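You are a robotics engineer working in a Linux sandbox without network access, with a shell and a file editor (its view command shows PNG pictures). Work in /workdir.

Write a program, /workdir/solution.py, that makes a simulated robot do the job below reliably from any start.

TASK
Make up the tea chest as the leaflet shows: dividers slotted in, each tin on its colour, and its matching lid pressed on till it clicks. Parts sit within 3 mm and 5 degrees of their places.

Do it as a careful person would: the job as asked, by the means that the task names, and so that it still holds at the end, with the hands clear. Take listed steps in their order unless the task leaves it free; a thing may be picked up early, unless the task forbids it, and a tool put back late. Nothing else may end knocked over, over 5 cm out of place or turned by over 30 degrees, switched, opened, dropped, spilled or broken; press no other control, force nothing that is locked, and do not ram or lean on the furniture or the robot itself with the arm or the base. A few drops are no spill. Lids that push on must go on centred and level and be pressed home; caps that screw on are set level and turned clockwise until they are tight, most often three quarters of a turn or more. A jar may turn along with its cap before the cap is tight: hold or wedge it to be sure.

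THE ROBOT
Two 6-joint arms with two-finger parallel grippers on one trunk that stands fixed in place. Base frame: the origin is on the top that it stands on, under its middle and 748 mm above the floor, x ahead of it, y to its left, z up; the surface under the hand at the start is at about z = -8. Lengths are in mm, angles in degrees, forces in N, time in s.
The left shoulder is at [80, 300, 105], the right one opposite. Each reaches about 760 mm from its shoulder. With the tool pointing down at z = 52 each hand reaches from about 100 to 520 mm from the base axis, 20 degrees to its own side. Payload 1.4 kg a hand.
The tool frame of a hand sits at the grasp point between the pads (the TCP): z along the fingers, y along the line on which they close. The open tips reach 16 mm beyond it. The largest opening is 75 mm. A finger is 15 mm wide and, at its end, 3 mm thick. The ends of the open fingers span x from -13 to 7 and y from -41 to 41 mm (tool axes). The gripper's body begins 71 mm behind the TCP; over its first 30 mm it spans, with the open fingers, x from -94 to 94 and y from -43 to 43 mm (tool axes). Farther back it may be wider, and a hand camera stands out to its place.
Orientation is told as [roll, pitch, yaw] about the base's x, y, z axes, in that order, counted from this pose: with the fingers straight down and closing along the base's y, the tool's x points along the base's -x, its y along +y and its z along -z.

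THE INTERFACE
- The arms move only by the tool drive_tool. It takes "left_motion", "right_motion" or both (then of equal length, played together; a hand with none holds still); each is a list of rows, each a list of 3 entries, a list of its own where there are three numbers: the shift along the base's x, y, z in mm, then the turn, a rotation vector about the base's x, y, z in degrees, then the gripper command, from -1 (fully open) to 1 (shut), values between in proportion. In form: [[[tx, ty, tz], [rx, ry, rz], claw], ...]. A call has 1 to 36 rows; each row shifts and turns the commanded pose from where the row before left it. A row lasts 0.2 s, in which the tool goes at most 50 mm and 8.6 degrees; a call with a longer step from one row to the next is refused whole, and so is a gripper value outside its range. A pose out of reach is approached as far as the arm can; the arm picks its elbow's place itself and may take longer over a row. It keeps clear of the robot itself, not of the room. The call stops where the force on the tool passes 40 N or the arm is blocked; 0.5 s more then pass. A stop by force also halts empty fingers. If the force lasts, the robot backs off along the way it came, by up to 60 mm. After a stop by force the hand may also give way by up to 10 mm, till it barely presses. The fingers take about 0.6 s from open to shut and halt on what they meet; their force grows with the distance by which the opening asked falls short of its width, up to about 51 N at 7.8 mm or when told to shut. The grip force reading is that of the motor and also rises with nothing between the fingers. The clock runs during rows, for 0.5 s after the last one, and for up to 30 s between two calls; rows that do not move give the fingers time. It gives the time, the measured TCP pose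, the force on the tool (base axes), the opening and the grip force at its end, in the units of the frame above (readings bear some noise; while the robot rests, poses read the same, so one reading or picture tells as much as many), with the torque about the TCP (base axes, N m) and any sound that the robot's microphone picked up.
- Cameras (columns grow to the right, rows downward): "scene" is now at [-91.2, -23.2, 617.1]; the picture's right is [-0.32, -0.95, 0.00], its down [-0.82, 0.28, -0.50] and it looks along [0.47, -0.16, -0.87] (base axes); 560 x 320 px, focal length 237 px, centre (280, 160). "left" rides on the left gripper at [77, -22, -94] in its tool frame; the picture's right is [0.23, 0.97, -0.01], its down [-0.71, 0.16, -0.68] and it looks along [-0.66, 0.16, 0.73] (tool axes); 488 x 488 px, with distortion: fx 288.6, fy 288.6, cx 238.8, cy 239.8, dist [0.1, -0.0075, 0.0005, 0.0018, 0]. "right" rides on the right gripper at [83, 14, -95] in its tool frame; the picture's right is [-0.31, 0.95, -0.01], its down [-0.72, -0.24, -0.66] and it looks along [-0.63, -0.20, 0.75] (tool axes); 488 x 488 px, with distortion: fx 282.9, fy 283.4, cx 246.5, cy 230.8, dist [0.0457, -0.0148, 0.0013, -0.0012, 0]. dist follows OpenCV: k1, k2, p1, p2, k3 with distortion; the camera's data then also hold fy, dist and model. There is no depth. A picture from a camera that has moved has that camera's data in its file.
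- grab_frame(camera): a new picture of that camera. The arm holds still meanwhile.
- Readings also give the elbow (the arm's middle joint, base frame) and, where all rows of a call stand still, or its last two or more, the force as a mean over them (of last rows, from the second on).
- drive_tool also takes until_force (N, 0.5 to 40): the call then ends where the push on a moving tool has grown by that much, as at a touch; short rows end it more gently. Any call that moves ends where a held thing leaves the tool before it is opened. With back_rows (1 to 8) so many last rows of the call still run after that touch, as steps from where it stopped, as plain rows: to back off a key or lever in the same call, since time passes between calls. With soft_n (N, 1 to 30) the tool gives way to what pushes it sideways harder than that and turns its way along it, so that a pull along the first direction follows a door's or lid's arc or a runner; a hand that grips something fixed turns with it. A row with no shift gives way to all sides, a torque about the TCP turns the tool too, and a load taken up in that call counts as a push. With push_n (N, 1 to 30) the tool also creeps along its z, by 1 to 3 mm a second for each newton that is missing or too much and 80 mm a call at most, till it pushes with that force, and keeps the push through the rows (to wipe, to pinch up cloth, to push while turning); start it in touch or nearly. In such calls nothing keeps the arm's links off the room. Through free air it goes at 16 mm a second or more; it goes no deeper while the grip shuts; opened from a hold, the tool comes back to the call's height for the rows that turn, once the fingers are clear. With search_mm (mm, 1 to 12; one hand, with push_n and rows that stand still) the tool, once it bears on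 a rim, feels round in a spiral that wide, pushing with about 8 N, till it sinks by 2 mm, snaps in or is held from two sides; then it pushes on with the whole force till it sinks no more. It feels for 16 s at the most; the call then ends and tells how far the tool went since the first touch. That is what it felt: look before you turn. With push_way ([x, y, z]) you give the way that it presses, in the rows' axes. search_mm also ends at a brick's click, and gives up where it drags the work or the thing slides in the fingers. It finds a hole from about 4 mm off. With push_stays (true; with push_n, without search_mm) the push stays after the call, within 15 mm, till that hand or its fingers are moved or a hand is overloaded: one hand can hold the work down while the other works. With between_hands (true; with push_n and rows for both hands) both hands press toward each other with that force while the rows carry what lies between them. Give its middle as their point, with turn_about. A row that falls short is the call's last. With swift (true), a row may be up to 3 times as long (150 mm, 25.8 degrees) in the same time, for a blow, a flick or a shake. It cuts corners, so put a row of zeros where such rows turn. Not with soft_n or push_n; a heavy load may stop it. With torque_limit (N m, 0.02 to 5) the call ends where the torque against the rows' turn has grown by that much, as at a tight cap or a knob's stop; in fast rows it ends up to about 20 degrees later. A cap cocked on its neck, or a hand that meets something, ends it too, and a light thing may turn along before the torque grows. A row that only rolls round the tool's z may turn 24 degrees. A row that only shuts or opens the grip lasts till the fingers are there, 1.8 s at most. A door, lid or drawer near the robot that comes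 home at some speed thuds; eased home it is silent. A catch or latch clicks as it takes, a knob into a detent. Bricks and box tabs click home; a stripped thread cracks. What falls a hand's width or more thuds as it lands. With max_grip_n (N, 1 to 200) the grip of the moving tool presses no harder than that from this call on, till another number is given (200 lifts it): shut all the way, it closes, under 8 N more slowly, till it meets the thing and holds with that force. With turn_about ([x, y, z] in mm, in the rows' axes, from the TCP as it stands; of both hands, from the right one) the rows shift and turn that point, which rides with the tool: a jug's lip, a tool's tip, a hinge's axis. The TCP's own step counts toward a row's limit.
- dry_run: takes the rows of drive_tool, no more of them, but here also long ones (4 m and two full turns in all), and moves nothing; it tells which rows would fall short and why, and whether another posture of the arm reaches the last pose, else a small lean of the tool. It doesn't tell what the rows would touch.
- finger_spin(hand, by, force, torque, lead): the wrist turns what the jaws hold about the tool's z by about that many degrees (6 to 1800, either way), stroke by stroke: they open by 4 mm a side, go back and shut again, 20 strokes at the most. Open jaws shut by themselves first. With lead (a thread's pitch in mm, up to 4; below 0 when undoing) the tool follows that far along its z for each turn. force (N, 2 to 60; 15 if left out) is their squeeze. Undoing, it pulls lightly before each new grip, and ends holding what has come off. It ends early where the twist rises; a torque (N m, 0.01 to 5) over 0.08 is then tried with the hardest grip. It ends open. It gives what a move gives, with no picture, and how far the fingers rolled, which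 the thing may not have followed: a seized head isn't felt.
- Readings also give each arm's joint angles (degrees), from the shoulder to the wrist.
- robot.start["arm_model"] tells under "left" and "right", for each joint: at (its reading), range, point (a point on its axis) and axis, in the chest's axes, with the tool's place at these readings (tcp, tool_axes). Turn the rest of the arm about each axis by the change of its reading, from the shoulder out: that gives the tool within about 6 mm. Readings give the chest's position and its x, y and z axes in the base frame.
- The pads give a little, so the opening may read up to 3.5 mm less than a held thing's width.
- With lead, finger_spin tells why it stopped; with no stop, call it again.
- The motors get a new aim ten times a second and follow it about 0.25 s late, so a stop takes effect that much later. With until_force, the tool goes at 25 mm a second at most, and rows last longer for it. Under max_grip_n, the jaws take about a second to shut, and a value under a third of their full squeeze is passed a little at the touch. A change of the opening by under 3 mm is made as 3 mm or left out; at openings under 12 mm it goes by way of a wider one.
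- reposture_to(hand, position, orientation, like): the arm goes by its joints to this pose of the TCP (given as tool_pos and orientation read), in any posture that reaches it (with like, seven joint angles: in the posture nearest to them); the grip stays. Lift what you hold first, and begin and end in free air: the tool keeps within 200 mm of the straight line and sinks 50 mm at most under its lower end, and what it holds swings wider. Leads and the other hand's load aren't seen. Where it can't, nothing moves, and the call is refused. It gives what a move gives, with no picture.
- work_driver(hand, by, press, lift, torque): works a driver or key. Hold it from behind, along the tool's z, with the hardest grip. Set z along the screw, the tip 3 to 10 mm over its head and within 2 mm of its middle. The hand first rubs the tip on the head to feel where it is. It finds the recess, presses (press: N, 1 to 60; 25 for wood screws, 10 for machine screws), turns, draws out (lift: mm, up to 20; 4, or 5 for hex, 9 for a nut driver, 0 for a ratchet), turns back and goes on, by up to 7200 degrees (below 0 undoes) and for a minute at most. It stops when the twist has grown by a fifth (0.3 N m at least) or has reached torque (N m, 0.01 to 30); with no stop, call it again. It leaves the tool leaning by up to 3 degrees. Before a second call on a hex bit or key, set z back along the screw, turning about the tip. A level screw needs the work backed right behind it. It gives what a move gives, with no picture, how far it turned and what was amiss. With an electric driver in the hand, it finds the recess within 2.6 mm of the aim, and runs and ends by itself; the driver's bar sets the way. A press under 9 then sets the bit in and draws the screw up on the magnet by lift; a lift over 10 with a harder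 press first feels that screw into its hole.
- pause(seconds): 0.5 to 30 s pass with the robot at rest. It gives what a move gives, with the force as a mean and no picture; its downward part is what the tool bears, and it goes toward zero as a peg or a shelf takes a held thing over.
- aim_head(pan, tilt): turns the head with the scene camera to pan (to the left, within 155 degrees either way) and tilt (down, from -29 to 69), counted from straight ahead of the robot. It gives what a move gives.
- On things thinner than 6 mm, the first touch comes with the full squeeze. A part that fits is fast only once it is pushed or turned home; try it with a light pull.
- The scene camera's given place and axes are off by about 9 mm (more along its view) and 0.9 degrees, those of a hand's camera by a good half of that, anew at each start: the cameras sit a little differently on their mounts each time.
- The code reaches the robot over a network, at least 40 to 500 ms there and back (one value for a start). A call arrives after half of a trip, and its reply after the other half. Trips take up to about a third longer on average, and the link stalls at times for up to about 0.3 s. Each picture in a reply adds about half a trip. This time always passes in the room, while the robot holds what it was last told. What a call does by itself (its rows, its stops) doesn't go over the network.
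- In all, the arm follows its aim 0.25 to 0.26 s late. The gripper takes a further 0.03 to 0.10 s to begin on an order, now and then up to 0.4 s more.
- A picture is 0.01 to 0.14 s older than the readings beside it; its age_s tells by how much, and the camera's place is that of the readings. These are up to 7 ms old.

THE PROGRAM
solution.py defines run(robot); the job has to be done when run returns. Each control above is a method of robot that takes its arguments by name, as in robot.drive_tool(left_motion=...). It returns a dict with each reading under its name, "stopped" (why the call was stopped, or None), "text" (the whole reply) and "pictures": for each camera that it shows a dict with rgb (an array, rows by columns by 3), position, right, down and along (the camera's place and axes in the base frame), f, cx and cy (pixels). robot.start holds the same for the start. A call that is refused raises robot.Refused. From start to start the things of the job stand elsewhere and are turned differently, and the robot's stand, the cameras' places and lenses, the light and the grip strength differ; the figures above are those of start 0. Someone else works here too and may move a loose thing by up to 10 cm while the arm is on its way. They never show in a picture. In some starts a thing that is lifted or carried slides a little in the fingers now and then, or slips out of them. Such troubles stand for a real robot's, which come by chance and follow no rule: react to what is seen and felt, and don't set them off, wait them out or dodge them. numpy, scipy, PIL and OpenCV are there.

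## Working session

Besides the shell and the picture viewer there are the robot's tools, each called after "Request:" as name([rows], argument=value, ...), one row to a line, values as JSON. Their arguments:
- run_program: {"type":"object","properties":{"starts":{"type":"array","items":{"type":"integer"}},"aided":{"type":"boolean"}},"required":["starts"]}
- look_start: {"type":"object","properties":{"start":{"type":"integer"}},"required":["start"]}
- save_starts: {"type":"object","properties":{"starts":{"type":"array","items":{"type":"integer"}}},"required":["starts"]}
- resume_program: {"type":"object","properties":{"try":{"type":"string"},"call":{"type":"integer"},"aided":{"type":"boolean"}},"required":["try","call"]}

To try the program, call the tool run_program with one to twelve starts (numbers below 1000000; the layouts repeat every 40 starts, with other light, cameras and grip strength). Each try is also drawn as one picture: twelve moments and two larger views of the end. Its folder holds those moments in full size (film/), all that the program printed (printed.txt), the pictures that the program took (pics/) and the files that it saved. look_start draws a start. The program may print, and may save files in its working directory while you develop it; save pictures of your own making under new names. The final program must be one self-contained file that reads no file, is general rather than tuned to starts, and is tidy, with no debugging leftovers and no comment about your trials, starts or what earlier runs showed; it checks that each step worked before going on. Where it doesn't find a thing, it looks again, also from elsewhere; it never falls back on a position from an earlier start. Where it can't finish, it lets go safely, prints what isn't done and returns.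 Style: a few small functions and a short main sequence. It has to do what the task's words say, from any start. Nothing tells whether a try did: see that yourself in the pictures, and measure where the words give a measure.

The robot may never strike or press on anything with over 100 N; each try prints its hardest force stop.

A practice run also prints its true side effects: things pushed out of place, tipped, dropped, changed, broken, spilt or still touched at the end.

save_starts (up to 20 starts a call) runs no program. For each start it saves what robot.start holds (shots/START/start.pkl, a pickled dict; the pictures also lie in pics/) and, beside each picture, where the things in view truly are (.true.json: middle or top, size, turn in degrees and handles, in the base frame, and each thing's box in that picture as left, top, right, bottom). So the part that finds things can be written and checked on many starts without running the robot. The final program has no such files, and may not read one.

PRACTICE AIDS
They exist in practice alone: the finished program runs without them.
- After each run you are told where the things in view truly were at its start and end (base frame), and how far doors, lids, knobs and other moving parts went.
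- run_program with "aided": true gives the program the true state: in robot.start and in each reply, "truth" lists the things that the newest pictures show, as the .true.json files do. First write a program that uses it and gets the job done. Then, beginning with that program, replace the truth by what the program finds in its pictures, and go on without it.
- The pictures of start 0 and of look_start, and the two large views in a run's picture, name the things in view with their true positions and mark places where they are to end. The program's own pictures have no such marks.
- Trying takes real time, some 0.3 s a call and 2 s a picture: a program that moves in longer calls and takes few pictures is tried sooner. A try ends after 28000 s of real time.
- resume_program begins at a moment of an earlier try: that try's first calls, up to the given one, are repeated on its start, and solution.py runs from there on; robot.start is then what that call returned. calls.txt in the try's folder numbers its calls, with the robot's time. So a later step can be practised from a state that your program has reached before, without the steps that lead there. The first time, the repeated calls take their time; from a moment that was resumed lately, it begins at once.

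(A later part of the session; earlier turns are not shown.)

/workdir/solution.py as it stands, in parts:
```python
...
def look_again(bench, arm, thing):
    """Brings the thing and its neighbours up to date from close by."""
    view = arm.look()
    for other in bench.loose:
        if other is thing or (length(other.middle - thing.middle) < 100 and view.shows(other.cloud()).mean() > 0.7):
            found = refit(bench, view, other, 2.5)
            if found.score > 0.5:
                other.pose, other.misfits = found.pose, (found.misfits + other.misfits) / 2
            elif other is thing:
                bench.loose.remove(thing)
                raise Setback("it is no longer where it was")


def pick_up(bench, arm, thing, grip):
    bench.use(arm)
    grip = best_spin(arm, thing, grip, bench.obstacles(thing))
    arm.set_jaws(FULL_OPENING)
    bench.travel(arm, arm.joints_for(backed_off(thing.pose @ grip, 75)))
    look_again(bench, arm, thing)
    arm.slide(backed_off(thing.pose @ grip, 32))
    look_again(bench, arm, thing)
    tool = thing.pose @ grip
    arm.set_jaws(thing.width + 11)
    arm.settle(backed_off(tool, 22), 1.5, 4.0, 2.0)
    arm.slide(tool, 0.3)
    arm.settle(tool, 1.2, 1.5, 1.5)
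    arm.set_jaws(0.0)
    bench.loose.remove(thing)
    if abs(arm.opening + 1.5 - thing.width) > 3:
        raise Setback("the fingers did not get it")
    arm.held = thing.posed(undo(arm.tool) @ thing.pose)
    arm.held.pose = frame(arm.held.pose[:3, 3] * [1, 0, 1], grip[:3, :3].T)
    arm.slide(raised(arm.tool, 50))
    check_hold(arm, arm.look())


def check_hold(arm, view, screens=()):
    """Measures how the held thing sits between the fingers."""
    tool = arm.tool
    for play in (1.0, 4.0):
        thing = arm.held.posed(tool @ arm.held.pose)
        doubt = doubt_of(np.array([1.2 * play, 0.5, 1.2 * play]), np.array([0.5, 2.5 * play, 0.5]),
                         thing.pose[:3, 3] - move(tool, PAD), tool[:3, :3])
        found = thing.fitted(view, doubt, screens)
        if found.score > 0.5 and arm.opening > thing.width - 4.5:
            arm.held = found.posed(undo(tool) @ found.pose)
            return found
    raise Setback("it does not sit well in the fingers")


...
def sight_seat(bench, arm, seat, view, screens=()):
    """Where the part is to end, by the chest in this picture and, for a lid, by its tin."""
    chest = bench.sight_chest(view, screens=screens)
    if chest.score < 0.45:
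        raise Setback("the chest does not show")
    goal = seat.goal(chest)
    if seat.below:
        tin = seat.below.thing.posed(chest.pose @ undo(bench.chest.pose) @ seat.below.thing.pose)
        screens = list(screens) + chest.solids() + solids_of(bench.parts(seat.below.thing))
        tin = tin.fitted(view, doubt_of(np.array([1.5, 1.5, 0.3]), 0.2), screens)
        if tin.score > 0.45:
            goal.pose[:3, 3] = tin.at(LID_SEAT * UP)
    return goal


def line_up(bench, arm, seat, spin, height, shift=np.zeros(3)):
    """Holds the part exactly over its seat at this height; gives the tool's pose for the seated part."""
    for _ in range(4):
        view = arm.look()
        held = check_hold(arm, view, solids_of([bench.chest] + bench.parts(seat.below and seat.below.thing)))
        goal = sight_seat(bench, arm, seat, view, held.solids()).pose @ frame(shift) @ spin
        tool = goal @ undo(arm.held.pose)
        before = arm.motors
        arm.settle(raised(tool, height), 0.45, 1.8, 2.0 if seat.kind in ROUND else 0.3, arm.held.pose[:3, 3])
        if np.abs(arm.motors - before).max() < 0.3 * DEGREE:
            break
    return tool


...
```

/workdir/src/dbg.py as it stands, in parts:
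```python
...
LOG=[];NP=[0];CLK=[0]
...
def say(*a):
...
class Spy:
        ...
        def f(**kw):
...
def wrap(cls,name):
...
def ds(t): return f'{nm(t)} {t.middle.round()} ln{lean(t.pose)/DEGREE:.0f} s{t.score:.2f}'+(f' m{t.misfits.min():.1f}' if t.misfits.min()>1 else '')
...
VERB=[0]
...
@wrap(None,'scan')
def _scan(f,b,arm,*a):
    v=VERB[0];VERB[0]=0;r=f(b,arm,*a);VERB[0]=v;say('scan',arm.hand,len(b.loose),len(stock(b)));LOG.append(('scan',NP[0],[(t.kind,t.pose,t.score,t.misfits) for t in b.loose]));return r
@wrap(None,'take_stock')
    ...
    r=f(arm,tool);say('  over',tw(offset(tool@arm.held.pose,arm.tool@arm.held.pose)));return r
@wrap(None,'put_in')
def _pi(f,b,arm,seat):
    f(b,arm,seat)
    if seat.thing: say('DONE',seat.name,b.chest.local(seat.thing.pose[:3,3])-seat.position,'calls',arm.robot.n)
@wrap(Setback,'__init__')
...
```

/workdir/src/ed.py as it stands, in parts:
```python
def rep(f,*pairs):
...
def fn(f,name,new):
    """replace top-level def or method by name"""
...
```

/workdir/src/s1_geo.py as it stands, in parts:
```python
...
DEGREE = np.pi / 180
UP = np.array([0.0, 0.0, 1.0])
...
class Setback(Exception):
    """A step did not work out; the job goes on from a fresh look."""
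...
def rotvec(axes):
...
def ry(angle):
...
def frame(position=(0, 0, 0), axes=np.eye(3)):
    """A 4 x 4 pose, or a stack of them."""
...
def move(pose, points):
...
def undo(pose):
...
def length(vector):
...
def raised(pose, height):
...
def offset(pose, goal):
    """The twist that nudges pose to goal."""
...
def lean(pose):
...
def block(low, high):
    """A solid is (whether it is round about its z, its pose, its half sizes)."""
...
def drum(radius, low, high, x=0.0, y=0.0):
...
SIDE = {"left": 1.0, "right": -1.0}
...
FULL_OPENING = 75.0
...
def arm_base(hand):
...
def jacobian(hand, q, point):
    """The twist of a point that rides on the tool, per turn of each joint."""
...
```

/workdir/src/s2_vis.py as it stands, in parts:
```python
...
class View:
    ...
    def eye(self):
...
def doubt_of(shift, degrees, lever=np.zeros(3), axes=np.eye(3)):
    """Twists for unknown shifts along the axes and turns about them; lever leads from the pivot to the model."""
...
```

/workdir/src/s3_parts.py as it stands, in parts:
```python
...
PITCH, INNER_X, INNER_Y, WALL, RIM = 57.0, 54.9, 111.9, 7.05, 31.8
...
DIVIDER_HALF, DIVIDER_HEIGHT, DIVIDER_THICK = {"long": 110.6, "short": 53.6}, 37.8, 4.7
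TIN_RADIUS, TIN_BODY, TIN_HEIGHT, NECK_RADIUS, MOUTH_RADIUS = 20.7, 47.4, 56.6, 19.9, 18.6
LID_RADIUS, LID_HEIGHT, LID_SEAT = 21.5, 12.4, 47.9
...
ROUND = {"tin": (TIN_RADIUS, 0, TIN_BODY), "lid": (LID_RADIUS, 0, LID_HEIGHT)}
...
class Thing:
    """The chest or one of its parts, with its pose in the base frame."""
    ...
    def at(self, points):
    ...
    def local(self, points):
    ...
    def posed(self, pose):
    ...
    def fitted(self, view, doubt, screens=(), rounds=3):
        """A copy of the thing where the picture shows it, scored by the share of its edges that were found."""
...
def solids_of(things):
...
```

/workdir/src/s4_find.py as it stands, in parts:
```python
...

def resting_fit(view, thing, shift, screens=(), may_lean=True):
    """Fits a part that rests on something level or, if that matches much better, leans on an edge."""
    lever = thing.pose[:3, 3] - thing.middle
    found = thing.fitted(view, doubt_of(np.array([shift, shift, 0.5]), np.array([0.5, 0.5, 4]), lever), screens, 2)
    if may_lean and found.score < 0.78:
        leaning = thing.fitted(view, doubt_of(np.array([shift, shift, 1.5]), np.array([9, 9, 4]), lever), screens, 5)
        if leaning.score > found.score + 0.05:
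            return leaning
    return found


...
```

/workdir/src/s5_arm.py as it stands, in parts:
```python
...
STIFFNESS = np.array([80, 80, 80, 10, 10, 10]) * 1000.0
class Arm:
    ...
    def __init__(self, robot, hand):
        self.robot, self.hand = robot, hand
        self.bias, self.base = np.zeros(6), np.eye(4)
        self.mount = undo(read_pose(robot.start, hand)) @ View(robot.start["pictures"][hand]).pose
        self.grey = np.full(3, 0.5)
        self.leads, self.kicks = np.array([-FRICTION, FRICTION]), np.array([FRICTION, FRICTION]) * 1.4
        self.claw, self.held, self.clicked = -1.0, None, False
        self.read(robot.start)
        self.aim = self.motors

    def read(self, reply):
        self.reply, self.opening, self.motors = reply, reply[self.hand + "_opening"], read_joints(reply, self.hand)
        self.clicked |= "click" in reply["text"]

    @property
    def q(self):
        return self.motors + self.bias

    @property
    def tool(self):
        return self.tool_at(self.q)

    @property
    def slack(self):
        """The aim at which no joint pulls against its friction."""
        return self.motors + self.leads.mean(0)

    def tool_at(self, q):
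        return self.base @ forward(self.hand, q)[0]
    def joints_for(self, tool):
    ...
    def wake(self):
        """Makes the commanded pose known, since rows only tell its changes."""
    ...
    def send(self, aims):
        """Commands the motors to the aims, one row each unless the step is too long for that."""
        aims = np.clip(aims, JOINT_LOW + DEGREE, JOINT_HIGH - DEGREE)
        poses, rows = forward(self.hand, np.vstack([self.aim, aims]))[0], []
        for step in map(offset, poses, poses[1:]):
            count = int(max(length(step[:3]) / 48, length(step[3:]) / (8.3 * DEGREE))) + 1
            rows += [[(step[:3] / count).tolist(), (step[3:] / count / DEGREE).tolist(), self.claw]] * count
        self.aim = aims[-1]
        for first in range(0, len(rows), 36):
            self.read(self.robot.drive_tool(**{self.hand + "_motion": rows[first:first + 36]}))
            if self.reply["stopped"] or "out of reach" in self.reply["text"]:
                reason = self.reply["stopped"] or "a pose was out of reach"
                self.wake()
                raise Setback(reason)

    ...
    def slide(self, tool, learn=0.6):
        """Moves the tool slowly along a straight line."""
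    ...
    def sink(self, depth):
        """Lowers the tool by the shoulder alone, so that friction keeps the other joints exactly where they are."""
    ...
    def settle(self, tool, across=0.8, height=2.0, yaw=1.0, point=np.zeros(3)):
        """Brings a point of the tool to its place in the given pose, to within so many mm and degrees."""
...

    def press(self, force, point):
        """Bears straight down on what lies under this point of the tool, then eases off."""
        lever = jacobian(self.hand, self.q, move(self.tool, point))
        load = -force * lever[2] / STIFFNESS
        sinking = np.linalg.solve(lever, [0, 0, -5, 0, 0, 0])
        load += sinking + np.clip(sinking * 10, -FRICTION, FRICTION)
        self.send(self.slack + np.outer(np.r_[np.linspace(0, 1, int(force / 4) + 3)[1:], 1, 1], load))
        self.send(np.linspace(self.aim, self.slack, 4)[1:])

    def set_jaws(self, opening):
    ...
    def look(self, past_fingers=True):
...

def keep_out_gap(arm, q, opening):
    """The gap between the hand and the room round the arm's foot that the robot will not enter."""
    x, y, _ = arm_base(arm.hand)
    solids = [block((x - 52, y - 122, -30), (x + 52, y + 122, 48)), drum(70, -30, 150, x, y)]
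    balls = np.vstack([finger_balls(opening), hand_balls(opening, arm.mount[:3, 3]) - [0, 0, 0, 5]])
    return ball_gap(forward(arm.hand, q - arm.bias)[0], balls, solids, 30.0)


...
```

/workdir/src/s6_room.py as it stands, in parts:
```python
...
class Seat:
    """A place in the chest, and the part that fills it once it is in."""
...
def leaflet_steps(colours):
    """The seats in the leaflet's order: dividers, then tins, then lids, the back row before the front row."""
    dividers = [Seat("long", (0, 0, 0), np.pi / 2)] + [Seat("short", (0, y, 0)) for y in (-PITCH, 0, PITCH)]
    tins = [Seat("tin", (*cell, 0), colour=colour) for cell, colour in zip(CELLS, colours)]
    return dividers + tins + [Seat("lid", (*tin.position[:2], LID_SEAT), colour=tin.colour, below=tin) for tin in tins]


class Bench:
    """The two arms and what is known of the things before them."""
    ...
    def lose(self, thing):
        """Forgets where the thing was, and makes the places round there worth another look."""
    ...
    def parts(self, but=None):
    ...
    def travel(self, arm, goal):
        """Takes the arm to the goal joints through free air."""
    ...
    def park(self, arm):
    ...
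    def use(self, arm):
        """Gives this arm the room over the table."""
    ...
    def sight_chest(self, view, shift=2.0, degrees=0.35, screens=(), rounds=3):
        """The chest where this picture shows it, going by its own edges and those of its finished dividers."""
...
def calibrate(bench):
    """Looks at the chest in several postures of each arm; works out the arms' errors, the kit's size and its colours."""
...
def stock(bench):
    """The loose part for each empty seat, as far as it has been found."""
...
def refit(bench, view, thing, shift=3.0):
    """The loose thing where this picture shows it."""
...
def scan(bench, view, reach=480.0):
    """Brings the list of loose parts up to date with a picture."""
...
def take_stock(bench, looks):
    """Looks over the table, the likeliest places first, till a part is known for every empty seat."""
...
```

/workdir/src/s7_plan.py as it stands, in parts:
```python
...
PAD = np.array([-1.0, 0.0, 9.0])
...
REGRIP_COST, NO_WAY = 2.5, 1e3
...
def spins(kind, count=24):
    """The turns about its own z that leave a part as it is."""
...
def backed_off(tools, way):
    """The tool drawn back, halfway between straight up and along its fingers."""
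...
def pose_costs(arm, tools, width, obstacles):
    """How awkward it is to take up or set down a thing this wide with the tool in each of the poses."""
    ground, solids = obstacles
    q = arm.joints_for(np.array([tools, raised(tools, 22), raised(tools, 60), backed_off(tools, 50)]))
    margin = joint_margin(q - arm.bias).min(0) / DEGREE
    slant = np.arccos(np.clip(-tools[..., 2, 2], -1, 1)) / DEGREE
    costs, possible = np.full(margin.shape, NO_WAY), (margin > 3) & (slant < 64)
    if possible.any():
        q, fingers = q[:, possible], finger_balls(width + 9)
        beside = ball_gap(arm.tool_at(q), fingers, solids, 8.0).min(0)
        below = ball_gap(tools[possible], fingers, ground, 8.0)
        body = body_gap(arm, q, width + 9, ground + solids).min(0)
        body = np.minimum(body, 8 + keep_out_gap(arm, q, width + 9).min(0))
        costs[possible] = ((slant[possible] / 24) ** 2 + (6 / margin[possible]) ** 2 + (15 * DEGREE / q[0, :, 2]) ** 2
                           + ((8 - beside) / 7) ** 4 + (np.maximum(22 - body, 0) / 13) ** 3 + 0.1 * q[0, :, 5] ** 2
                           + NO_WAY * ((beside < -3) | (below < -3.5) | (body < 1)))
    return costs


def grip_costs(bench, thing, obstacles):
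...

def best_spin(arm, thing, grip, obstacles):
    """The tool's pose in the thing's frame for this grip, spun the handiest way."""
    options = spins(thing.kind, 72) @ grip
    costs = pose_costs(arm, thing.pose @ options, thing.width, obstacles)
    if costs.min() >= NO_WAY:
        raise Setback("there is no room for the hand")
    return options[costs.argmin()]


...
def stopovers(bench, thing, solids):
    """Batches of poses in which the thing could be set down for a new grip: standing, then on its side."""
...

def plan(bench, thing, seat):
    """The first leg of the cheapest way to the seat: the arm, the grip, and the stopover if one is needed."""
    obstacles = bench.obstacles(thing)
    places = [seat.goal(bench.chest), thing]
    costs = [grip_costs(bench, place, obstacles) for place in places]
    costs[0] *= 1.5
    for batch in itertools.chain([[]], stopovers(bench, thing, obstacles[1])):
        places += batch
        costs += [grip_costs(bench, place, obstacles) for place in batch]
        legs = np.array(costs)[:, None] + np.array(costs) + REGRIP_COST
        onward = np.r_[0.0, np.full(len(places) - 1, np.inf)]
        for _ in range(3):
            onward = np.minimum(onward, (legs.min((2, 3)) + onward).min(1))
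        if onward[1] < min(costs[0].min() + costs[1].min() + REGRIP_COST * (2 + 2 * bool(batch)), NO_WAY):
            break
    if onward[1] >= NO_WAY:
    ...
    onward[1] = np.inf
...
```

```bash
cd /workdir/src; export OMP_NUM_THREADS=1; sleep 200; cat /tmp/merge.txt | sed 's/ worst.*//'
cat > s8_job.py <<'EOF'
from s7_plan import *  #DEV


# ---------------------------------------------------------------- handling the parts

def look_again(bench, arm, thing):
    """Brings the thing's pose up to date from close by; gives the picture."""
    view = arm.look()
    found = refit(bench, view, thing)
    if found.score < 0.5:
        bench.lose(thing)
        scan(bench, view)
        raise Setback("it is no longer where it was")
    thing.pose, thing.readings = found.pose, found.readings
    return view


def take_hold(bench, arm, seat, thing, grip):
    """Comes down on the thing, checking on the way that it is still there and the right one, and grips it."""
    bench.use(arm)
    grip = best_spin(arm, thing, grip, bench.obstacles(thing))
    arm.set_jaws(FULL_OPENING)
    bench.travel(arm, arm.joints_for(backed_off(thing.pose @ grip, 75)))
    scan(bench, look_again(bench, arm, thing), 330.0)
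    if thing is not (seat.thing or stock(bench).get(seat)):
        raise Setback("from close by, it is not the part that is wanted")
    grip = best_spin(arm, thing, grip, bench.obstacles(thing), arm.tool)
    arm.slide(backed_off(thing.pose @ grip, 34))
    look_again(bench, arm, thing)
    tool = thing.pose @ grip
    arm.set_jaws(thing.width + 11)
    arm.settle(backed_off(tool, 22), 1.5, 4.0, 2.0)
    arm.slide(tool, 0.3)
    arm.settle(tool, 1.2, 1.5, 1.5)
    arm.set_jaws(0.0)
    if abs(arm.opening + 1.5 - thing.width) > 3:
        raise Setback("the fingers did not get it")
    bench.loose = [other for other in bench.loose if other is not thing]
    pose = undo(arm.tool) @ thing.pose
    arm.held = thing.posed(frame(pose[:3, 3] * [1, 0, 1], ry(rotvec((pose @ grip)[:3, :3])[1]) @ grip[:3, :3].T))


def check_hold(arm, view, screens=()):
    """Measures how the held thing sits between the fingers; gives it in the base frame."""
    thing, axes = arm.load, arm.tool[:3, :3]
    lever, play = thing.pose[:3, 3] - move(arm.tool, PAD), 0.03 if thing.kind in ROUND else 1.0
    steady, slid = (doubt_of(np.array([shift, 0.5, shift]), np.array([play / 2, degrees, play / 2]), lever, axes)
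                    for shift, degrees in ((1.2, 2.5 * play), (5.0, 9.0)))
    found = wary_fit(view, thing, steady, slid, screens)
    if found.score < 0.5 or arm.opening < thing.width - 4.5:
        raise Setback("it does not sit well in the fingers")
    arm.held = found.posed(undo(arm.tool) @ found.pose)
    return found


def let_go(arm):
    """Opens the fingers a little and draws them back."""
    arm.held = None
    arm.set_jaws(arm.opening + 10)
    arm.slide(backed_off(arm.tool, 50))


def set_down(bench, arm, place):
    tool = place.pose @ best_spin(arm, place, undo(arm.held.pose), bench.obstacles())
    bench.travel(arm, arm.joints_for(raised(tool, 45)))
    arm.settle(raised(tool, 4), 3.0, 3.0, 3.0)
    arm.slide(raised(tool, -3), 0.0)
    bench.loose.append(arm.load.posed(frame((arm.load.middle - place.middle) * [1, 1, 0]) @ place.pose))
    let_go(arm)


# ---------------------------------------------------------------- putting the parts in

ENTRY = {"long": RIM, "short": RIM, "tin": DIVIDER_HEIGHT, "lid": TIN_HEIGHT - LID_SEAT}
FINGERTIP = np.array([0.7, 0.0, 16.0])


def register(bench, view, screens=()):
    """Corrects the view's pose by the chest in it; gives the transform from true poses to those that the arm reads."""
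    chest = bench.sight_chest(view, screens=screens)
    if chest.score < 0.45:
        raise Setback("the chest does not show")
    misreading = chest.pose @ undo(bench.chest.pose)
    view.pose = undo(misreading) @ view.pose
    return misreading


def sight_seated(bench, view, seat, screens=()):
    """The part in this seat, where a registered view shows it."""
    screens = solids_of([bench.chest] + bench.parts(seat.thing)) + list(screens)
    thing, shift = seat.goal(bench.chest), 2.0 if seat.kind in ROUND else 0.4
    thing = seat.thing.posed(frame((seat.thing.middle - thing.middle) * [1, 1, 0]) @ thing.pose)
    return wary_fit(view, thing, doubt_of(np.array([shift, shift, 0.03]), 0.03), doubt_of(np.array([shift, shift, 3]), 4), screens)


def line_up(bench, arm, seat, spin, height, shift=np.zeros(3)):
    """Holds the part exactly over its seat at this height; gives the tool's pose for the seated part."""
    for _ in range(4):
        view = arm.look()
        held = check_hold(arm, view, solids_of([bench.chest] + bench.parts(seat.below and seat.below.thing)))
        misreading, goal = register(bench, view, held.solids()), frame(seat.allowance) @ seat.goal(bench.chest).pose
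        if seat.kind == "lid" and not seat.clicked:
            tin = sight_seated(bench, view, seat.below, held.posed(undo(misreading) @ held.pose).solids())
            goal[:3, 3] = (tin if tin.score > 0.45 else seat.below.thing).at(LID_SEAT * UP)
        tool, before = misreading @ goal @ frame(shift) @ spin @ undo(arm.held.pose), arm.motors
        arm.settle(raised(tool, height), 0.45, 1.8, 2.0 if seat.kind in ROUND else 0.3, arm.held.pose[:3, 3])
        if np.abs(arm.motors - before).max() < 0.3 * DEGREE:
            break
    return tool


def height_over(arm, tool):
    return (arm.load.pose - tool @ arm.held.pose)[2, 3]


def start_in(bench, arm, seat, spin, shifts):
    """Lowers the part past the mouth of its seat; where it catches, tries again a little to one side."""
    entry = ENTRY[seat.kind] * Thing.scale
    for shift in shifts:
        tool = line_up(bench, arm, seat, spin, entry + 4, np.r_[shift, 0])
        arm.sink(height_over(arm, tool) - entry + 11)
        if height_over(arm, tool) > entry - 3:
            arm.press(2, PAD)
        if height_over(arm, tool) < entry - 3:
            return tool
        arm.slide(raised(tool, entry + 7), 0.0)
    raise Setback("it catches on the mouth of its seat")


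def slot_divider(bench, arm, seat, spin):
    tool = start_in(bench, arm, seat, spin, [(0, 0), (1, 0), (-1, 0), (0, 1), (0, -1), (2, 0), (-2, 0)])
    arm.slide(tool, 0.0)
    for force in (2, 7, 15):
        if height_over(arm, tool) > 0.8:
            arm.press(force, PAD)


def stand_tin(bench, arm, seat, spin):
    if not seat.clicked:
        arm.slide(raised(line_up(bench, arm, seat, spin, DIVIDER_HEIGHT * Thing.scale + 8), 4))
    tool = line_up(bench, arm, seat, spin, 3.0)
    arm.sink(height_over(arm, tool) + 4)


def press_till_click(arm, seat, point, forces):
    arm.clicked = False
    for force in forces:
        if not seat.clicked:
            arm.press(force, point)
            seat.clicked = arm.clicked


def press_lid(bench, arm, seat, spin):
    start_in(bench, arm, seat, spin, [(0, 0), (0, 0), (1.2, 0), (-1.2, 0), (0, 1.2), (0, -1.2)])
    press_till_click(arm, seat, arm.held.middle, (7, 14, 21))


def put_in(bench, arm, seat):
    """Takes the held part to its seat and leaves it there. A lid that has clicked brings its tin along."""
    goal, grip = seat.goal(bench.chest), undo(arm.held.pose)
    spin = best_spin(arm, goal, grip, bench.obstacles(), arm.tool if seat.clicked else None) @ arm.held.pose
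    if seat.clicked:
        arm.slide(raised(arm.tool, 5))
        stand_tin(bench, arm, seat, spin)
    else:
        bench.travel(arm, arm.joints_for(raised(goal.pose @ spin @ grip, ENTRY[seat.kind] + 28)))
        arm.slide(raised(goal.pose @ spin @ grip, ENTRY[seat.kind] + 15))
        {"tin": stand_tin, "lid": press_lid}.get(seat.kind, slot_divider)(bench, arm, seat, spin)
    seat.thing = arm.held.posed(seat.below.thing.pose @ frame(LID_SEAT * Thing.scale * UP) if seat.kind == "lid" else goal.pose)
    seat.outlook = arm, backed_off(arm.tool, 50)
    let_go(arm)


def push_home(arm, seat):
    """Presses on the middle of the lid with the shut fingers."""
    start, tool = arm.tool, frame(seat.thing.at(LID_HEIGHT * UP), arm.tool[:3, :3]) @ frame(-FINGERTIP)
    arm.set_jaws(0.0)
    arm.settle(raised(tool, 8), 2.0, 3.0, 5.0)
    arm.sink(12)
    press_till_click(arm, seat, FINGERTIP, (10, 20, 28, 34))
    arm.slide(start)


# ---------------------------------------------------------------- the job

def fetch(bench, seat):
    """Brings the seat's part one leg nearer: into the seat, or to a place where it can be gripped anew."""
    if seat not in stock(bench):
        take_stock(bench, 8)
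    thing = stock(bench).get(seat)
    if not thing:
        raise Setback("it has not been found")
    arm, grip, stopover = plan(bench, thing, seat)
    take_hold(bench, arm, seat, thing, grip)
    arm.slide(raised(arm.tool, 50))
    check_hold(arm, arm.look())
    if stopover:
        set_down(bench, arm, stopover)
    else:
        put_in(bench, arm, seat)


def inspect(bench, seat):
    """Looks at the part in its seat; gives how far it is from its place."""
    arm, tool = seat.outlook
    bench.use(arm)
    if length(offset(arm.tool, tool)) > 12:
        bench.travel(arm, arm.joints_for(tool))
    arm.set_jaws(FULL_OPENING)
    view = arm.look()
    register(bench, view)
    found = sight_seated(bench, view, seat)
    if found.score < 0.4 and not seat.clicked:
        bench.lose(seat.thing)
        seat.thing = None
        raise Setback("it is not in its seat")
    seat.thing = found
    return found.middle - seat.goal(bench.chest).middle


def mend(bench, seat, error):
    """Presses a lid that has not clicked, shifts a closed tin, and takes anything else for a loose part again."""
    if seat.kind == "lid" and not seat.clicked and lean(seat.thing.pose) < 9 * DEGREE:
        push_home(bench.busy, seat)
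        if seat.clicked:
            return
    if seat.kind == "tin":
        seat.allowance = np.clip(seat.allowance - 0.6 * error * [1, 1, 0], -2, 2)
    if seat.clicked:
        arm, grip, _ = plan(bench, seat.thing, seat)
        take_hold(bench, arm, seat, seat.thing, grip)
        seat.thing = None
        put_in(bench, arm, seat)
    else:
        bench.loose.append(seat.thing)
        seat.thing = None


def recover(bench, seat):
    """Gets the hand clear after a setback; what it still holds is set down in a free place."""
    arm, goal = bench.busy, seat.goal(bench.chest)
    over_seat = arm.held and length((arm.load.middle - goal.middle)[:2]) < 15
    if over_seat and (seat.clicked or arm.opening < 1.5):
        seat.thing, seat.outlook = arm.held.posed(goal.pose), (arm, backed_off(arm.tool, 50))
    elif arm.held and arm.opening < 1.5:
        bench.lose(arm.load)
    elif arm.held:
        arm.slide(raised(arm.tool, 40))
        return set_down(bench, arm, resting_place(bench, arm))
    let_go(arm)


def fill(bench, seat, tolerance):
    """Works on one seat till a look shows its part in place."""
    seat.done, upset = False, False
    for _ in range(20):
        try:
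            if upset:
                recover(bench, seat)
                upset = False
            if not seat.thing:
                fetch(bench, seat)
            if seat.thing:
                error = inspect(bench, seat)
                if length(error) < tolerance and lean(seat.thing.pose) < 3.5 * DEGREE and (seat.kind != "lid" or seat.clicked):
                    seat.done = True
                    return
                mend(bench, seat, error)
                tolerance = min(tolerance + 0.25, 2.7)
        except Setback as setback:
            print(f"{seat.name}: {setback}")
            upset = True
    if upset:
        recover(bench, seat)


def run(robot):
    bench = Bench(robot)
    calibrate(bench)
    take_stock(bench, 28)
    for seat in bench.seats:
        if not seat.below or seat.below.thing:
            fill(bench, seat, 1.7)
    for seat in bench.seats:
        if seat.clicked:
            fill(bench, seat, 2.1)
    bench.park(bench.busy)
    print("Not done:", [seat.name for seat in bench.seats if not seat.done])
EOF
cat > /tmp/e.py <<'EOF'
from ed import *
fn('s4_find.py','resting_fit','''
def wary_fit(view, thing, likely, possible, screens):
    """Fits the thing within the likely doubt, or within the possible one if that matches clearly better."""
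    found = thing.fitted(view, likely, screens, 2)
    if possible is not None and found.score < 0.8:
        other = thing.fitted(view, possible, screens, 5)
        if other.score > found.score + 0.07:
            return other
    return found


def resting_fit(view, thing, shift, screens=(), may_lean=True):
    """Fits a part that rests on something level or leans on an edge."""
    level, leaning = (doubt_of(np.array([shift, shift, rise]), np.array([tilt, tilt, 4]), thing.pose[:3, 3] - thing.middle)
                      for rise, tilt in ((0.5, 0.3), (1.5, 9)))
    return wary_fit(view, thing, level, leaning if may_lean else None, screens)
''')
fn('s5_arm.py','press','''
    def press(self, force, point):
        """Bears straight down on what lies just under this point of the tool, then eases off."""
        lever = jacobian(self.hand, self.q, move(self.tool, point))[2]
        touching = self.slack + np.eye(6)[1] * (np.ptp(self.leads[:, 1]) / 2 - 4.0 / lever[1])
        ramp = np.r_[0, 0, np.linspace(0, 1, int(force / 4) + 2), 1, 1]
        self.send(touching - np.outer(ramp, force * lever / STIFFNESS))
        self.send(np.linspace(self.aim, self.slack, 4)[1:])
''')
rep('s5_arm.py','self.clicked |= "click" in reply["text"]','self.clicked |= "click" in reply["text"] or "snap" in reply["text"]',
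'''    @property
    def slack(self):''','''    @property
    def load(self):
        """The held thing in the base frame."""
        return self.held.posed(self.tool @ self.held.pose)

    @property
    def slack(self):''',
"self.claw, self.held, self.clicked = -1.0, None, False\n","self.claw, self.held, self.clicked = -1.0, None, False\n        self.bound_for, self.dead_ends = np.eye(4), []\n",
'''                self.wake()
''','''                self.dead_ends.append(self.bound_for)
                self.wake()
''',
'''def keep_out_gap(arm, q, opening):
    """The gap between the hand and the room round the arm's foot that the robot will not enter."""
    x, y, _ = arm_base(arm.hand)
    solids = [block((x - 52, y - 122, -30), (x + 52, y + 122, 48)), drum(70, -30, 150, x, y)]
''','''def keep_out_gap(arm, q, opening):
    """The gap between the hand and the room round the arms' feet and the head's pole that the robot will not enter."""
    solids = [drum(85, -30, 600)]
    for x, y, _ in map(arm_base, SIDE):
        solids += [block((x - 52, y - 122, -30), (x + 52, y + 122, 48)), drum(70, -30, 150, x, y)]
''')
fn('s7_plan.py','best_spin','''
def best_spin(arm, thing, grip, obstacles, like=None):
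    """The tool's pose in the thing's frame for this grip, spun the handiest way or much like a given pose."""
    options = spins(thing.kind, 72) @ grip
    costs = pose_costs(arm, thing.pose @ options, thing.width, obstacles)
    if costs.min() >= NO_WAY:
        raise Setback("there is no room for the hand")
    if like is not None:
        costs += 3 * length((thing.pose @ options - like)[:, :3, 1])
    arm.bound_for = thing.pose @ options[costs.argmin()]
    return options[costs.argmin()]
''')
rep('s7_plan.py','''(body < 1)))
''','''(body < 1)))
    for dead_end in arm.dead_ends:
        costs += 6 * np.exp(-(((tools - dead_end) / [0.7, 0.7, 0.7, 45]) ** 2).sum((-2, -1)))
''','''def plan(bench''','''def resting_place(bench, arm):
    """The handiest free place for what the arm holds."""
    obstacles, options = bench.obstacles(), spins(arm.held.kind) @ undo(arm.held.pose)
    return min(itertools.chain(*stopovers(bench, arm.held, obstacles[1])),
               key=lambda place: pose_costs(arm, place.pose @ options, place.width, obstacles).min() + 9 * place.on_side)


def plan(bench''')
rep('s6_room.py','''[Seat("long", (0, 0, 0), np.pi / 2)] + [Seat("short", (0, y, 0)) for y in (-PITCH, 0, PITCH)]
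''','''[Seat("long", (0, 0, 0), np.pi / 2)]
    dividers += [Seat("short", (0, y, 0), below=dividers[0]) for y in (-PITCH, 0, PITCH)]
''')
rep('dbg.py',"def _scan(f,b,arm,*a):\n    v=VERB[0];VERB[0]=0;r=f(b,arm,*a);VERB[0]=v;say('scan',arm.hand,len(b.loose),len(stock(b)));",
"def _scan(f,b,view,*a):\n    v=VERB[0];VERB[0]=0;o=list(b.loose);n=len(LOG);r=f(b,view,*a);del LOG[n:];VERB[0]=v;say('scan',b.busy.hand,len(b.loose),len(stock(b)),'+',[ds(t) for t in b.loose if t not in o and t.sure],'-',[ds(t) for t in o if t not in b.loose and t.sure]);",
"""@wrap(None,'put_in')
def _pi(f,b,arm,seat):
    f(b,arm,seat)
    if seat.thing: say('DONE',seat.name,b.chest.local(seat.thing.pose[:3,3])-seat.position,'calls',arm.robot.n)""",
"""@wrap(None,'inspect')
def _pi(f,b,seat):
    e=f(b,seat);say('INSPECT',seat.name,e@b.chest.pose[:3,:3],f'ln{lean(seat.thing.pose)/DEGREE:.1f} s{seat.thing.score:.2f}','clicked'*seat.clicked,'calls',b.busy.robot.n);LOG.append(('inspect',NP[0],seat.name,np.array(seat.position)*Thing.scale,e@b.chest.pose[:3,:3]));return e""")
EOF
PYTHONPATH=. python /tmp/e.py; ../build.sh s[1-9]_*.py dbg.py
```

```text
1751 ../solution.py
```

```bash
sleep 45; cat /tmp/merge.txt | sed 's/ worst.*//'; cd /workdir
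```

```text
(no output)
```

```bash
ps aux | grep t_merge | head; cat /tmp/merge.txt; wc -l /workdir/src/s[1-9]*.py
```

```text
agent     4769  0.0  0.0   4320  2640 ?        S    16:27   0:00 grep t_merge
016_start40 full@18 cpu2.8 missing [] extra ['long [-204. -128.   14.] ln9 s0.71 u', 'short [ 31. 370.   3.] ln3 s0.75 u'] worst [(0.6, 2.7, 'red tin'), (0.3, 2.3, 'black tin'), (0.4, 2.3, 'white tin'), (0.3, 2.7, 'black lid')]
016_start45 full@None cpu2.6 missing ['short divider'] extra ['short [-186.  133.   13.] ln1 s0.88 u', 'short [  26. -370.    0.] ln5 s0.82 u', 'short [-210. -148.   14.] ln7 s0.81 u'] worst [(0.1, 2.1, 'black tin'), (0.7, 2.2, 'white tin'), (0.5, 2.4, 'black lid'), (0.3, 2.4, 'white lid'), (0.6, 2.0, 'orange lid')]
   n15 WRONG blue lid <- None [ 109. -257.   -9.] ln1 s0.85 m0.1
   n15 WRONG black lid <- None [  61. -344.   -1.] ln4 s0.80 m0.3
   n17 WRONG red lid <- None [ -26. -338.    0.] ln1 s0.90 m0.9
016_start53 full@None cpu2.7 missing ['blue tin'] extra ['blue tin [ 53. 168.  22.] ln0 s0.81 u'] worst [(0.2, 2.4, 'black tin'), (0.1, 2.0, 'white tin'), (2.6, 4.3, 'red lid'), (0.9, 3.3, 'black lid'), (1.2, 3.4, 'white lid'), (1.6, 1.6, 'orange lid')]
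016_start55 full@17 cpu2.7 missing [] extra ['long [-209.  128.   14.] ln0 s0.75 u'] worst [(0.2, 2.6, 'white tin'), (3.0, 7.3, 'red lid')]
016_start58 full@None cpu3.0 missing ['short divider', 'purple tin', 'green tin'] extra ['long [-209.  162.   14.] ln4 s0.76 u', 'short [-163. -137.   13.] ln2 s0.90 u', 'short [-20. 372.   1.] ln10 s0.80 u', 'green tin [-262.  244.    6.] ln89 s0.74 u', 'short [-148.  372.    1.] ln12 s0.69 u'] worst [(0.9, 2.0, 'black tin'), (0.5, 2.8, 'white tin'), (2.1, 4.5, 'orange tin'), (0.8, 2.6, 'black lid'), (2.8, 3.3, 'white lid'), (1.2, 1.7, 'orange lid')]
016_start62 full@12 cpu3.3 missing [] extra ['long [-208. -157.   14.] ln9 s0.72 u', 'short [-144.  369.    3.] ln0 s0.67 u', 'red lid [106. 204.   5.] ln81 s0.77 u', 'red lid [-70. 368.   5.] ln87 s0.76 u'] worst [(0.3, 2.4, 'black tin'), (0.4, 2.4, 'black lid'), (1.0, 2.6, 'white lid'), (1.1, 2.0, 'orange lid')]
   n15 WRONG short divider <- None [-116.  -59.   13.] ln0 s0.76 m1.0
016_start65 full@12 cpu3.4 missing [] extra ['long [-120. -370.    3.] ln9 s0.74 u', 'long [-210. -236.   14.] ln1 s0.74 u', 'long [-212.   23.    3.] ln2 s0.71 u'] worst [(2.7, 4.8, 'yellow tin'), (0.0, 2.2, 'black tin'), (1.5, 2.0, 'white tin'), (0.7, 2.4, 'orange lid')]
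   n18 WRONG purple tin <- blue tea tin [ 58. 299.  23.] ln1 s0.58 m2.1
016_start67 full@9 cpu2.9 missing [] extra ['short [ 37. 372.   3.] ln10 s0.82 u', 'short [-210. -205.    3.] ln0 s0.73 u'] worst [(0.4, 2.3, 'black tin'), (0.2, 2.4, 'white tin'), (2.1, 4.5, 'orange tin'), (1.2, 3.5, 'black lid'), (0.6, 2.8, 'white lid'), (0.5, 2.7, 'orange lid')]
016_start70 full@14 cpu2.8 missing [] extra [] worst [(0.3, 2.7, 'yellow tin'), (0.3, 2.5, 'black tin'), (1.2, 2.9, 'black lid'), (1.2, 3.5, 'white lid'), (0.6, 2.4, 'orange lid')]
016_start74 full@18 cpu3.3 missing [] extra [] worst [(0.2, 2.3, 'black tin'), (0.6, 2.6, 'black lid'), (0.8, 3.0, 'white lid')]

real	5m57.484s
user	9m44.403s
sys	0m6.490s
  217 /workdir/src/s1_geo.py
  186 /workdir/src/s2_vis.py
  131 /workdir/src/s3_parts.py
  237 /workdir/src/s4_find.py
  197 /workdir/src/s5_arm.py
  294 /workdir/src/s6_room.py
  122 /workdir/src/s7_plan.py
  288 /workdir/src/s8_job.py
 1672 total
```

Request:
run_program(starts=[0,1,2,3,4,5,6,7,8,9], aided=true)

```text
start 0: the program ran to its end; ended at 8544 s after 3476 calls; force stops 0; side effects: none; picture: runs/017_start0/film.png
truly, at the start (base frame, mm): long divider middle [318.0, -227.0, 21.0], turned -78.0 degrees; short divider middle [242.0, -102.0, 21.0], turned 102.0 degrees; short divider middle [272.0, -237.0, 21.0], turned 102.0 degrees; short divider middle [315.0, -358.0, 21.0], turned 98.0 degrees; black tea tin middle [215.0, -146.0, 31.0], turned 32.0 degrees; yellow tea tin middle [331.0, 185.0, 20.0], turned -87.0 degrees; blue tea tin middle [386.0, 37.0, 31.0], turned 64.0 degrees; red tea tin middle [265.0, 162.0, 20.0], turned 69.0 degrees; orange tea tin middle [429.0, 152.0, 31.0], turned -81.0 degrees; green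 tea tin middle [147.0, 148.0, 20.0], turned 34.0 degrees; white tea tin middle [171.0, 45.0, 31.0], turned 106.0 degrees; purple tea tin middle [295.0, -48.0, 31.0], turned 41.0 degrees; black tin lid middle [510.0, -653.0, -2.0], turned 66.0 degrees; yellow tin lid middle [283.0, -501.0, 8.0], turned -65.0 degrees; blue tin lid middle [422.0, -682.0, -2.0], turned -124.0 degrees; red tin lid middle [466.0, -401.0, 8.0], turned -88.0 degrees
truly, at the end (base frame, mm): long divider middle [487.0, -200.0, 27.0], turned -55.0 degrees; short divider middle [454.0, -153.0, 27.0], turned 34.0 degrees; short divider middle [486.0, -200.0, 27.0], turned 34.0 degrees; short divider middle [519.0, -247.0, 27.0], turned -146.0 degrees; black tea tin middle [462.0, -112.0, 37.0], turned 69.0 degrees; yellow tea tin middle [492.0, -160.0, 37.0], turned -124.0 degrees; blue tea tin middle [523.0, -208.0, 37.0], turned 8.0 degrees; orange tea tin middle [411.0, -149.0, 50.0], turned -76.0 degrees; green tea tin middle [446.0, -191.0, 37.0], turned 43.0 degrees; white tea tin middle [477.0, -240.0, 37.0], turned 130.0 degrees; purple tea tin middle [163.0, -445.0, 13.0], turned -81.0 degrees; black tin lid middle [462.0, -112.0, 63.0], turned 124.0 degrees; yellow tin lid middle [492.0, -160.0, 63.0], turned -8.0 degrees; blue tin lid middle [523.0, -208.0, 63.0], turned -8.0 degrees; red tin lid middle [561.0, -254.0, 63.0], turned 139.0 degrees; green tin lid middle [312.0, -476.0, 8.0], turned -79.0 degrees
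does not show
blue lid: the chest does not show
blue lid: the chest does not show
blue lid: the chest does not show
blue lid: the chest does not show
blue lid: the chest does not show
blue lid: the chest does not show
yellow lid: the chest does not show
yellow lid: the chest does not show
yellow lid: the chest does not show
yellow lid: the chest does not show
yellow lid: the chest does not show
yellow lid: the chest does not show
yellow lid: the chest does not show
yellow lid: the chest does not show
yellow lid: the chest does not show
yellow lid: the chest does not show
yellow lid: the chest does not show
yellow lid: the chest does not show
yellow lid: the chest does not show
yellow lid: the chest does not show
yellow lid: the chest does not show
yellow lid: the chest does not show
yellow lid: the chest does not show
yellow lid: the chest does not show
yellow lid: the chest does not show
yellow lid: the chest does not show
black lid: the chest does not show
black lid: the chest does not show
black lid: the chest does not show
black lid: the chest does not show
black lid: the chest does not show
black lid: the chest does not show
black lid: the chest does not show
black lid: the chest does not show
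black lid: the chest does not show
black lid: the chest does not show
black lid: the chest does not show
black lid: the chest does not show
black lid: the chest does not show
black lid: the chest does not show
black lid: the chest does not show
black lid: the chest does not show
black lid: the chest does not show
black lid: the chest does not show
black lid: the chest does not show
black lid: the chest does not show
purple lid: it has not been found
purple lid: it has not been found
purple lid: it has not been found
purple lid: it has not been found
purple lid: it has not been found
purple lid: it has not been found
purple lid: it has not been found
purple lid: a pose was out of reach
purple lid: it has not been found
purple lid: it has not been found
purple lid: it has not been found
purple lid: it has not been found
purple lid: it has not been found
purple lid: it has not been found
purple lid: it has not been found
purple lid: it has not been found
purple lid: it has not been found
purple lid: it has not been found
purple lid: it has not been found
purple lid: it has not been found
Not done: ['orange tin', 'red lid', 'blue lid', 'yellow lid', 'black lid', 'purple lid', 'white lid', 'green lid', 'orange lid']
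calls 3476 pics 866 real 8181 cpu 505 clock 8544.1

start 1: the program ran to its end; ended at 3821 s after 1966 calls; force stops 3, the hardest at 45 N; side effects: none; picture: runs/017_start1/film.png
truly, at the start (base frame, mm): long divider middle [252.0, 116.0, 29.0], turned 89.0 degrees; short divider middle [185.0, 262.0, 29.0], turned -62.0 degrees; short divider middle [189.0, 127.0, 29.0], turned 92.0 degrees; short divider middle [193.0, -9.0, 29.0], turned 92.0 degrees; black tea tin middle [304.0, 327.0, 38.0], turned 104.0 degrees; red tea tin middle [109.0, 487.0, 28.0], turned 167.0 degrees; orange tea tin middle [247.0, 306.0, 38.0], turned -26.0 degrees; green tea tin middle [376.0, 371.0, 38.0], turned 137.0 degrees; white tea tin middle [321.0, 466.0, 38.0], turned 58.0 degrees; purple tea tin middle [393.0, 536.0, 28.0], turned -44.0 degrees; black tin lid middle [344.0, -98.0, 16.0], turned 71.0 degrees; yellow tin lid middle [419.0, -122.0, 16.0], turned 163.0 degrees; blue tin lid middle [173.0, -284.0, 6.0], turned -79.0 degrees; red tin lid middle [271.0, -78.0, 16.0], turned 173.0 degrees; orange tin lid middle [258.0, -275.0, 6.0], turned -3.0 degrees; green tin lid middle [145.0, -139.0, 14.0], turned 53.0 degrees
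truly, at the end (base frame, mm): long divider middle [348.0, 131.0, 35.0], turned 92.0 degrees; short divider middle [346.0, 187.0, 35.0], turned 2.0 degrees; short divider middle [348.0, 131.0, 35.0], turned -178.0 degrees; short divider middle [350.0, 75.0, 35.0], turned -178.0 degrees; black tea tin middle [375.0, 216.0, 44.0], turned 63.0 degrees; yellow tea tin middle [376.0, 161.0, 44.0], turned 32.0 degrees; red tea tin middle [378.0, 49.0, 44.0], turned 53.0 degrees; orange tea tin middle [317.0, 215.0, 44.0], turned -68.0 degrees; green tea tin middle [318.0, 159.0, 44.0], turned 76.0 degrees; white tea tin middle [321.0, 101.0, 44.0], turned -18.0 degrees; purple tea tin middle [323.0, 46.0, 44.0], turned -130.0 degrees; black tin lid middle [375.0, 216.0, 70.0], turned 90.0 degrees; yellow tin lid middle [376.0, 161.0, 70.0], turned -154.0 degrees; red tin lid middle [378.0, 49.0, 70.0], turned -158.0 degrees; orange tin lid middle [317.0, 215.0, 70.0], turned 82.0 degrees; green tin lid middle [318.0, 159.0, 70.0], turned 117.0 degrees
white tin: from close by, it is not the part that is wanted
red lid: it does not sit well in the fingers
red lid: it does not sit well in the fingers
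blue lid: it does not sit well in the fingers
blue lid: stopped in row 10 (left hand): the force on the tool passed its limit at 45 N (the readings are from after the stop); the commanded pose is now the measured one
blue lid: it is no longer where it was
blue lid: it has not been found
blue lid: it has not been found
blue lid: it has not been found
blue lid: it has not been found
blue lid: it has not been found
blue lid: it has not been found
blue lid: it has not been found
blue lid: it has not been found
blue lid: it has not been found
blue lid: it has not been found
blue lid: it has not been found
blue lid: it has not been found
blue lid: it has not been found
blue lid: it has not been found
blue lid: it has not been found
yellow lid: it is no longer where it was
black lid: it does not sit well in the fingers
black lid: stopped in row 9 (left hand): the force on the tool passed its limit at 45 N (the readings are from after the stop); the commanded pose is now the measured one
black lid: stopped in row 9 (left hand): the force on the tool passed its limit at 43 N (the readings are from after the stop); the commanded pose is now the measured one
black lid: from close by, it is not the part that is wanted
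black lid: it is no longer where it was
black lid: it is no longer where it was
black lid: it is no longer where it was
black lid: it is no longer where it was
black lid: it is no longer where it was
black lid: it does not sit well in the fingers
black lid: it is no longer where it was
black lid: it is no longer where it was
black lid: it is no longer where it was
black lid: it is no longer where it was
black lid: it is no longer where it was
black lid: it is no longer where it was
black lid: it is no longer where it was
black lid: it is no longer where it was
black lid: it is no longer where it was
black lid: it is no longer where it was
black lid: it is no longer where it was
black lid: it is no longer where it was
black lid: it is no longer where it was
black lid: it is no longer where it was
Not done: ['blue lid', 'black lid']
calls 1966 pics 446 real 3778 cpu 221 clock 3821.0

start 2: the program ran to its end; ended at 2836 s after 1725 calls; force stops 0; side effects: none; picture: runs/017_start2/film.png
truly, at the start (base frame, mm): long divider middle [269.0, 74.0, 20.0], turned 74.0 degrees; short divider middle [217.0, 205.0, 20.0], turned 88.0 degrees; short divider middle [222.0, 76.0, 20.0], turned 87.0 degrees; short divider middle [216.0, -58.0, 20.0], turned 87.0 degrees; black tea tin middle [286.0, 404.0, 29.0], turned -105.0 degrees; yellow tea tin middle [234.0, 336.0, 29.0], turned -58.0 degrees; blue tea tin middle [459.0, 259.0, 29.0], turned 106.0 degrees; red tea tin middle [314.0, 279.0, 29.0], turned 30.0 degrees; orange tea tin middle [372.0, 377.0, 29.0], turned -51.0 degrees; green tea tin middle [405.0, 477.0, 19.0], turned 76.0 degrees; white tea tin middle [465.0, 335.0, 29.0], turned 85.0 degrees; purple tea tin middle [487.0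, 478.0, 11.0], turned 172.0 degrees; yellow tin lid middle [340.0, -140.0, 7.0], turned -173.0 degrees; blue tin lid middle [353.0, -337.0, -3.0], turned -25.0 degrees; red tin lid middle [390.0, -199.0, 7.0], turned -84.0 degrees; orange tin lid middle [435.0, -335.0, -3.0], turned -64.0 degrees
truly, at the end (base frame, mm): long divider middle [382.0, 68.0, 25.0], turned 87.0 degrees; short divider middle [384.0, 123.0, 25.0], turned 177.0 degrees; short divider middle [382.0, 68.0, 25.0], turned 177.0 degrees; short divider middle [379.0, 12.0, 25.0], turned 178.0 degrees; black tea tin middle [413.0, 149.0, 34.0], turned -162.0 degrees; yellow tea tin middle [409.0, 95.0, 34.0], turned -127.0 degrees; blue tea tin middle [407.0, 38.0, 34.0], turned 65.0 degrees; red tea tin middle [405.0, -18.0, 34.0], turned -7.0 degrees; orange tea tin middle [361.0, 150.0, 34.0], turned -137.0 degrees; green tea tin middle [354.0, 96.0, 34.0], turned 8.0 degrees; white tea tin middle [353.0, 41.0, 34.0], turned 29.0 degrees; black tin lid middle [413.0, 149.0, 60.0], turned -25.0 degrees; yellow tin lid middle [409.0, 95.0, 60.0], turned 65.0 degrees; blue tin lid middle [407.0, 38.0, 60.0], turned 27.0 degrees; red tin lid middle [405.0, -18.0, 60.0], turned -62.0 degrees; orange tin lid middle [355.0, 155.0, 64.0], turned 167.0 degrees
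purple tin: no grip leads to the seat
purple tin: no grip leads to the seat
purple tin: no grip leads to the seat
purple tin: no grip leads to the seat
purple tin: no grip leads to the seat
purple tin: no grip leads to the seat
purple tin: no grip leads to the seat
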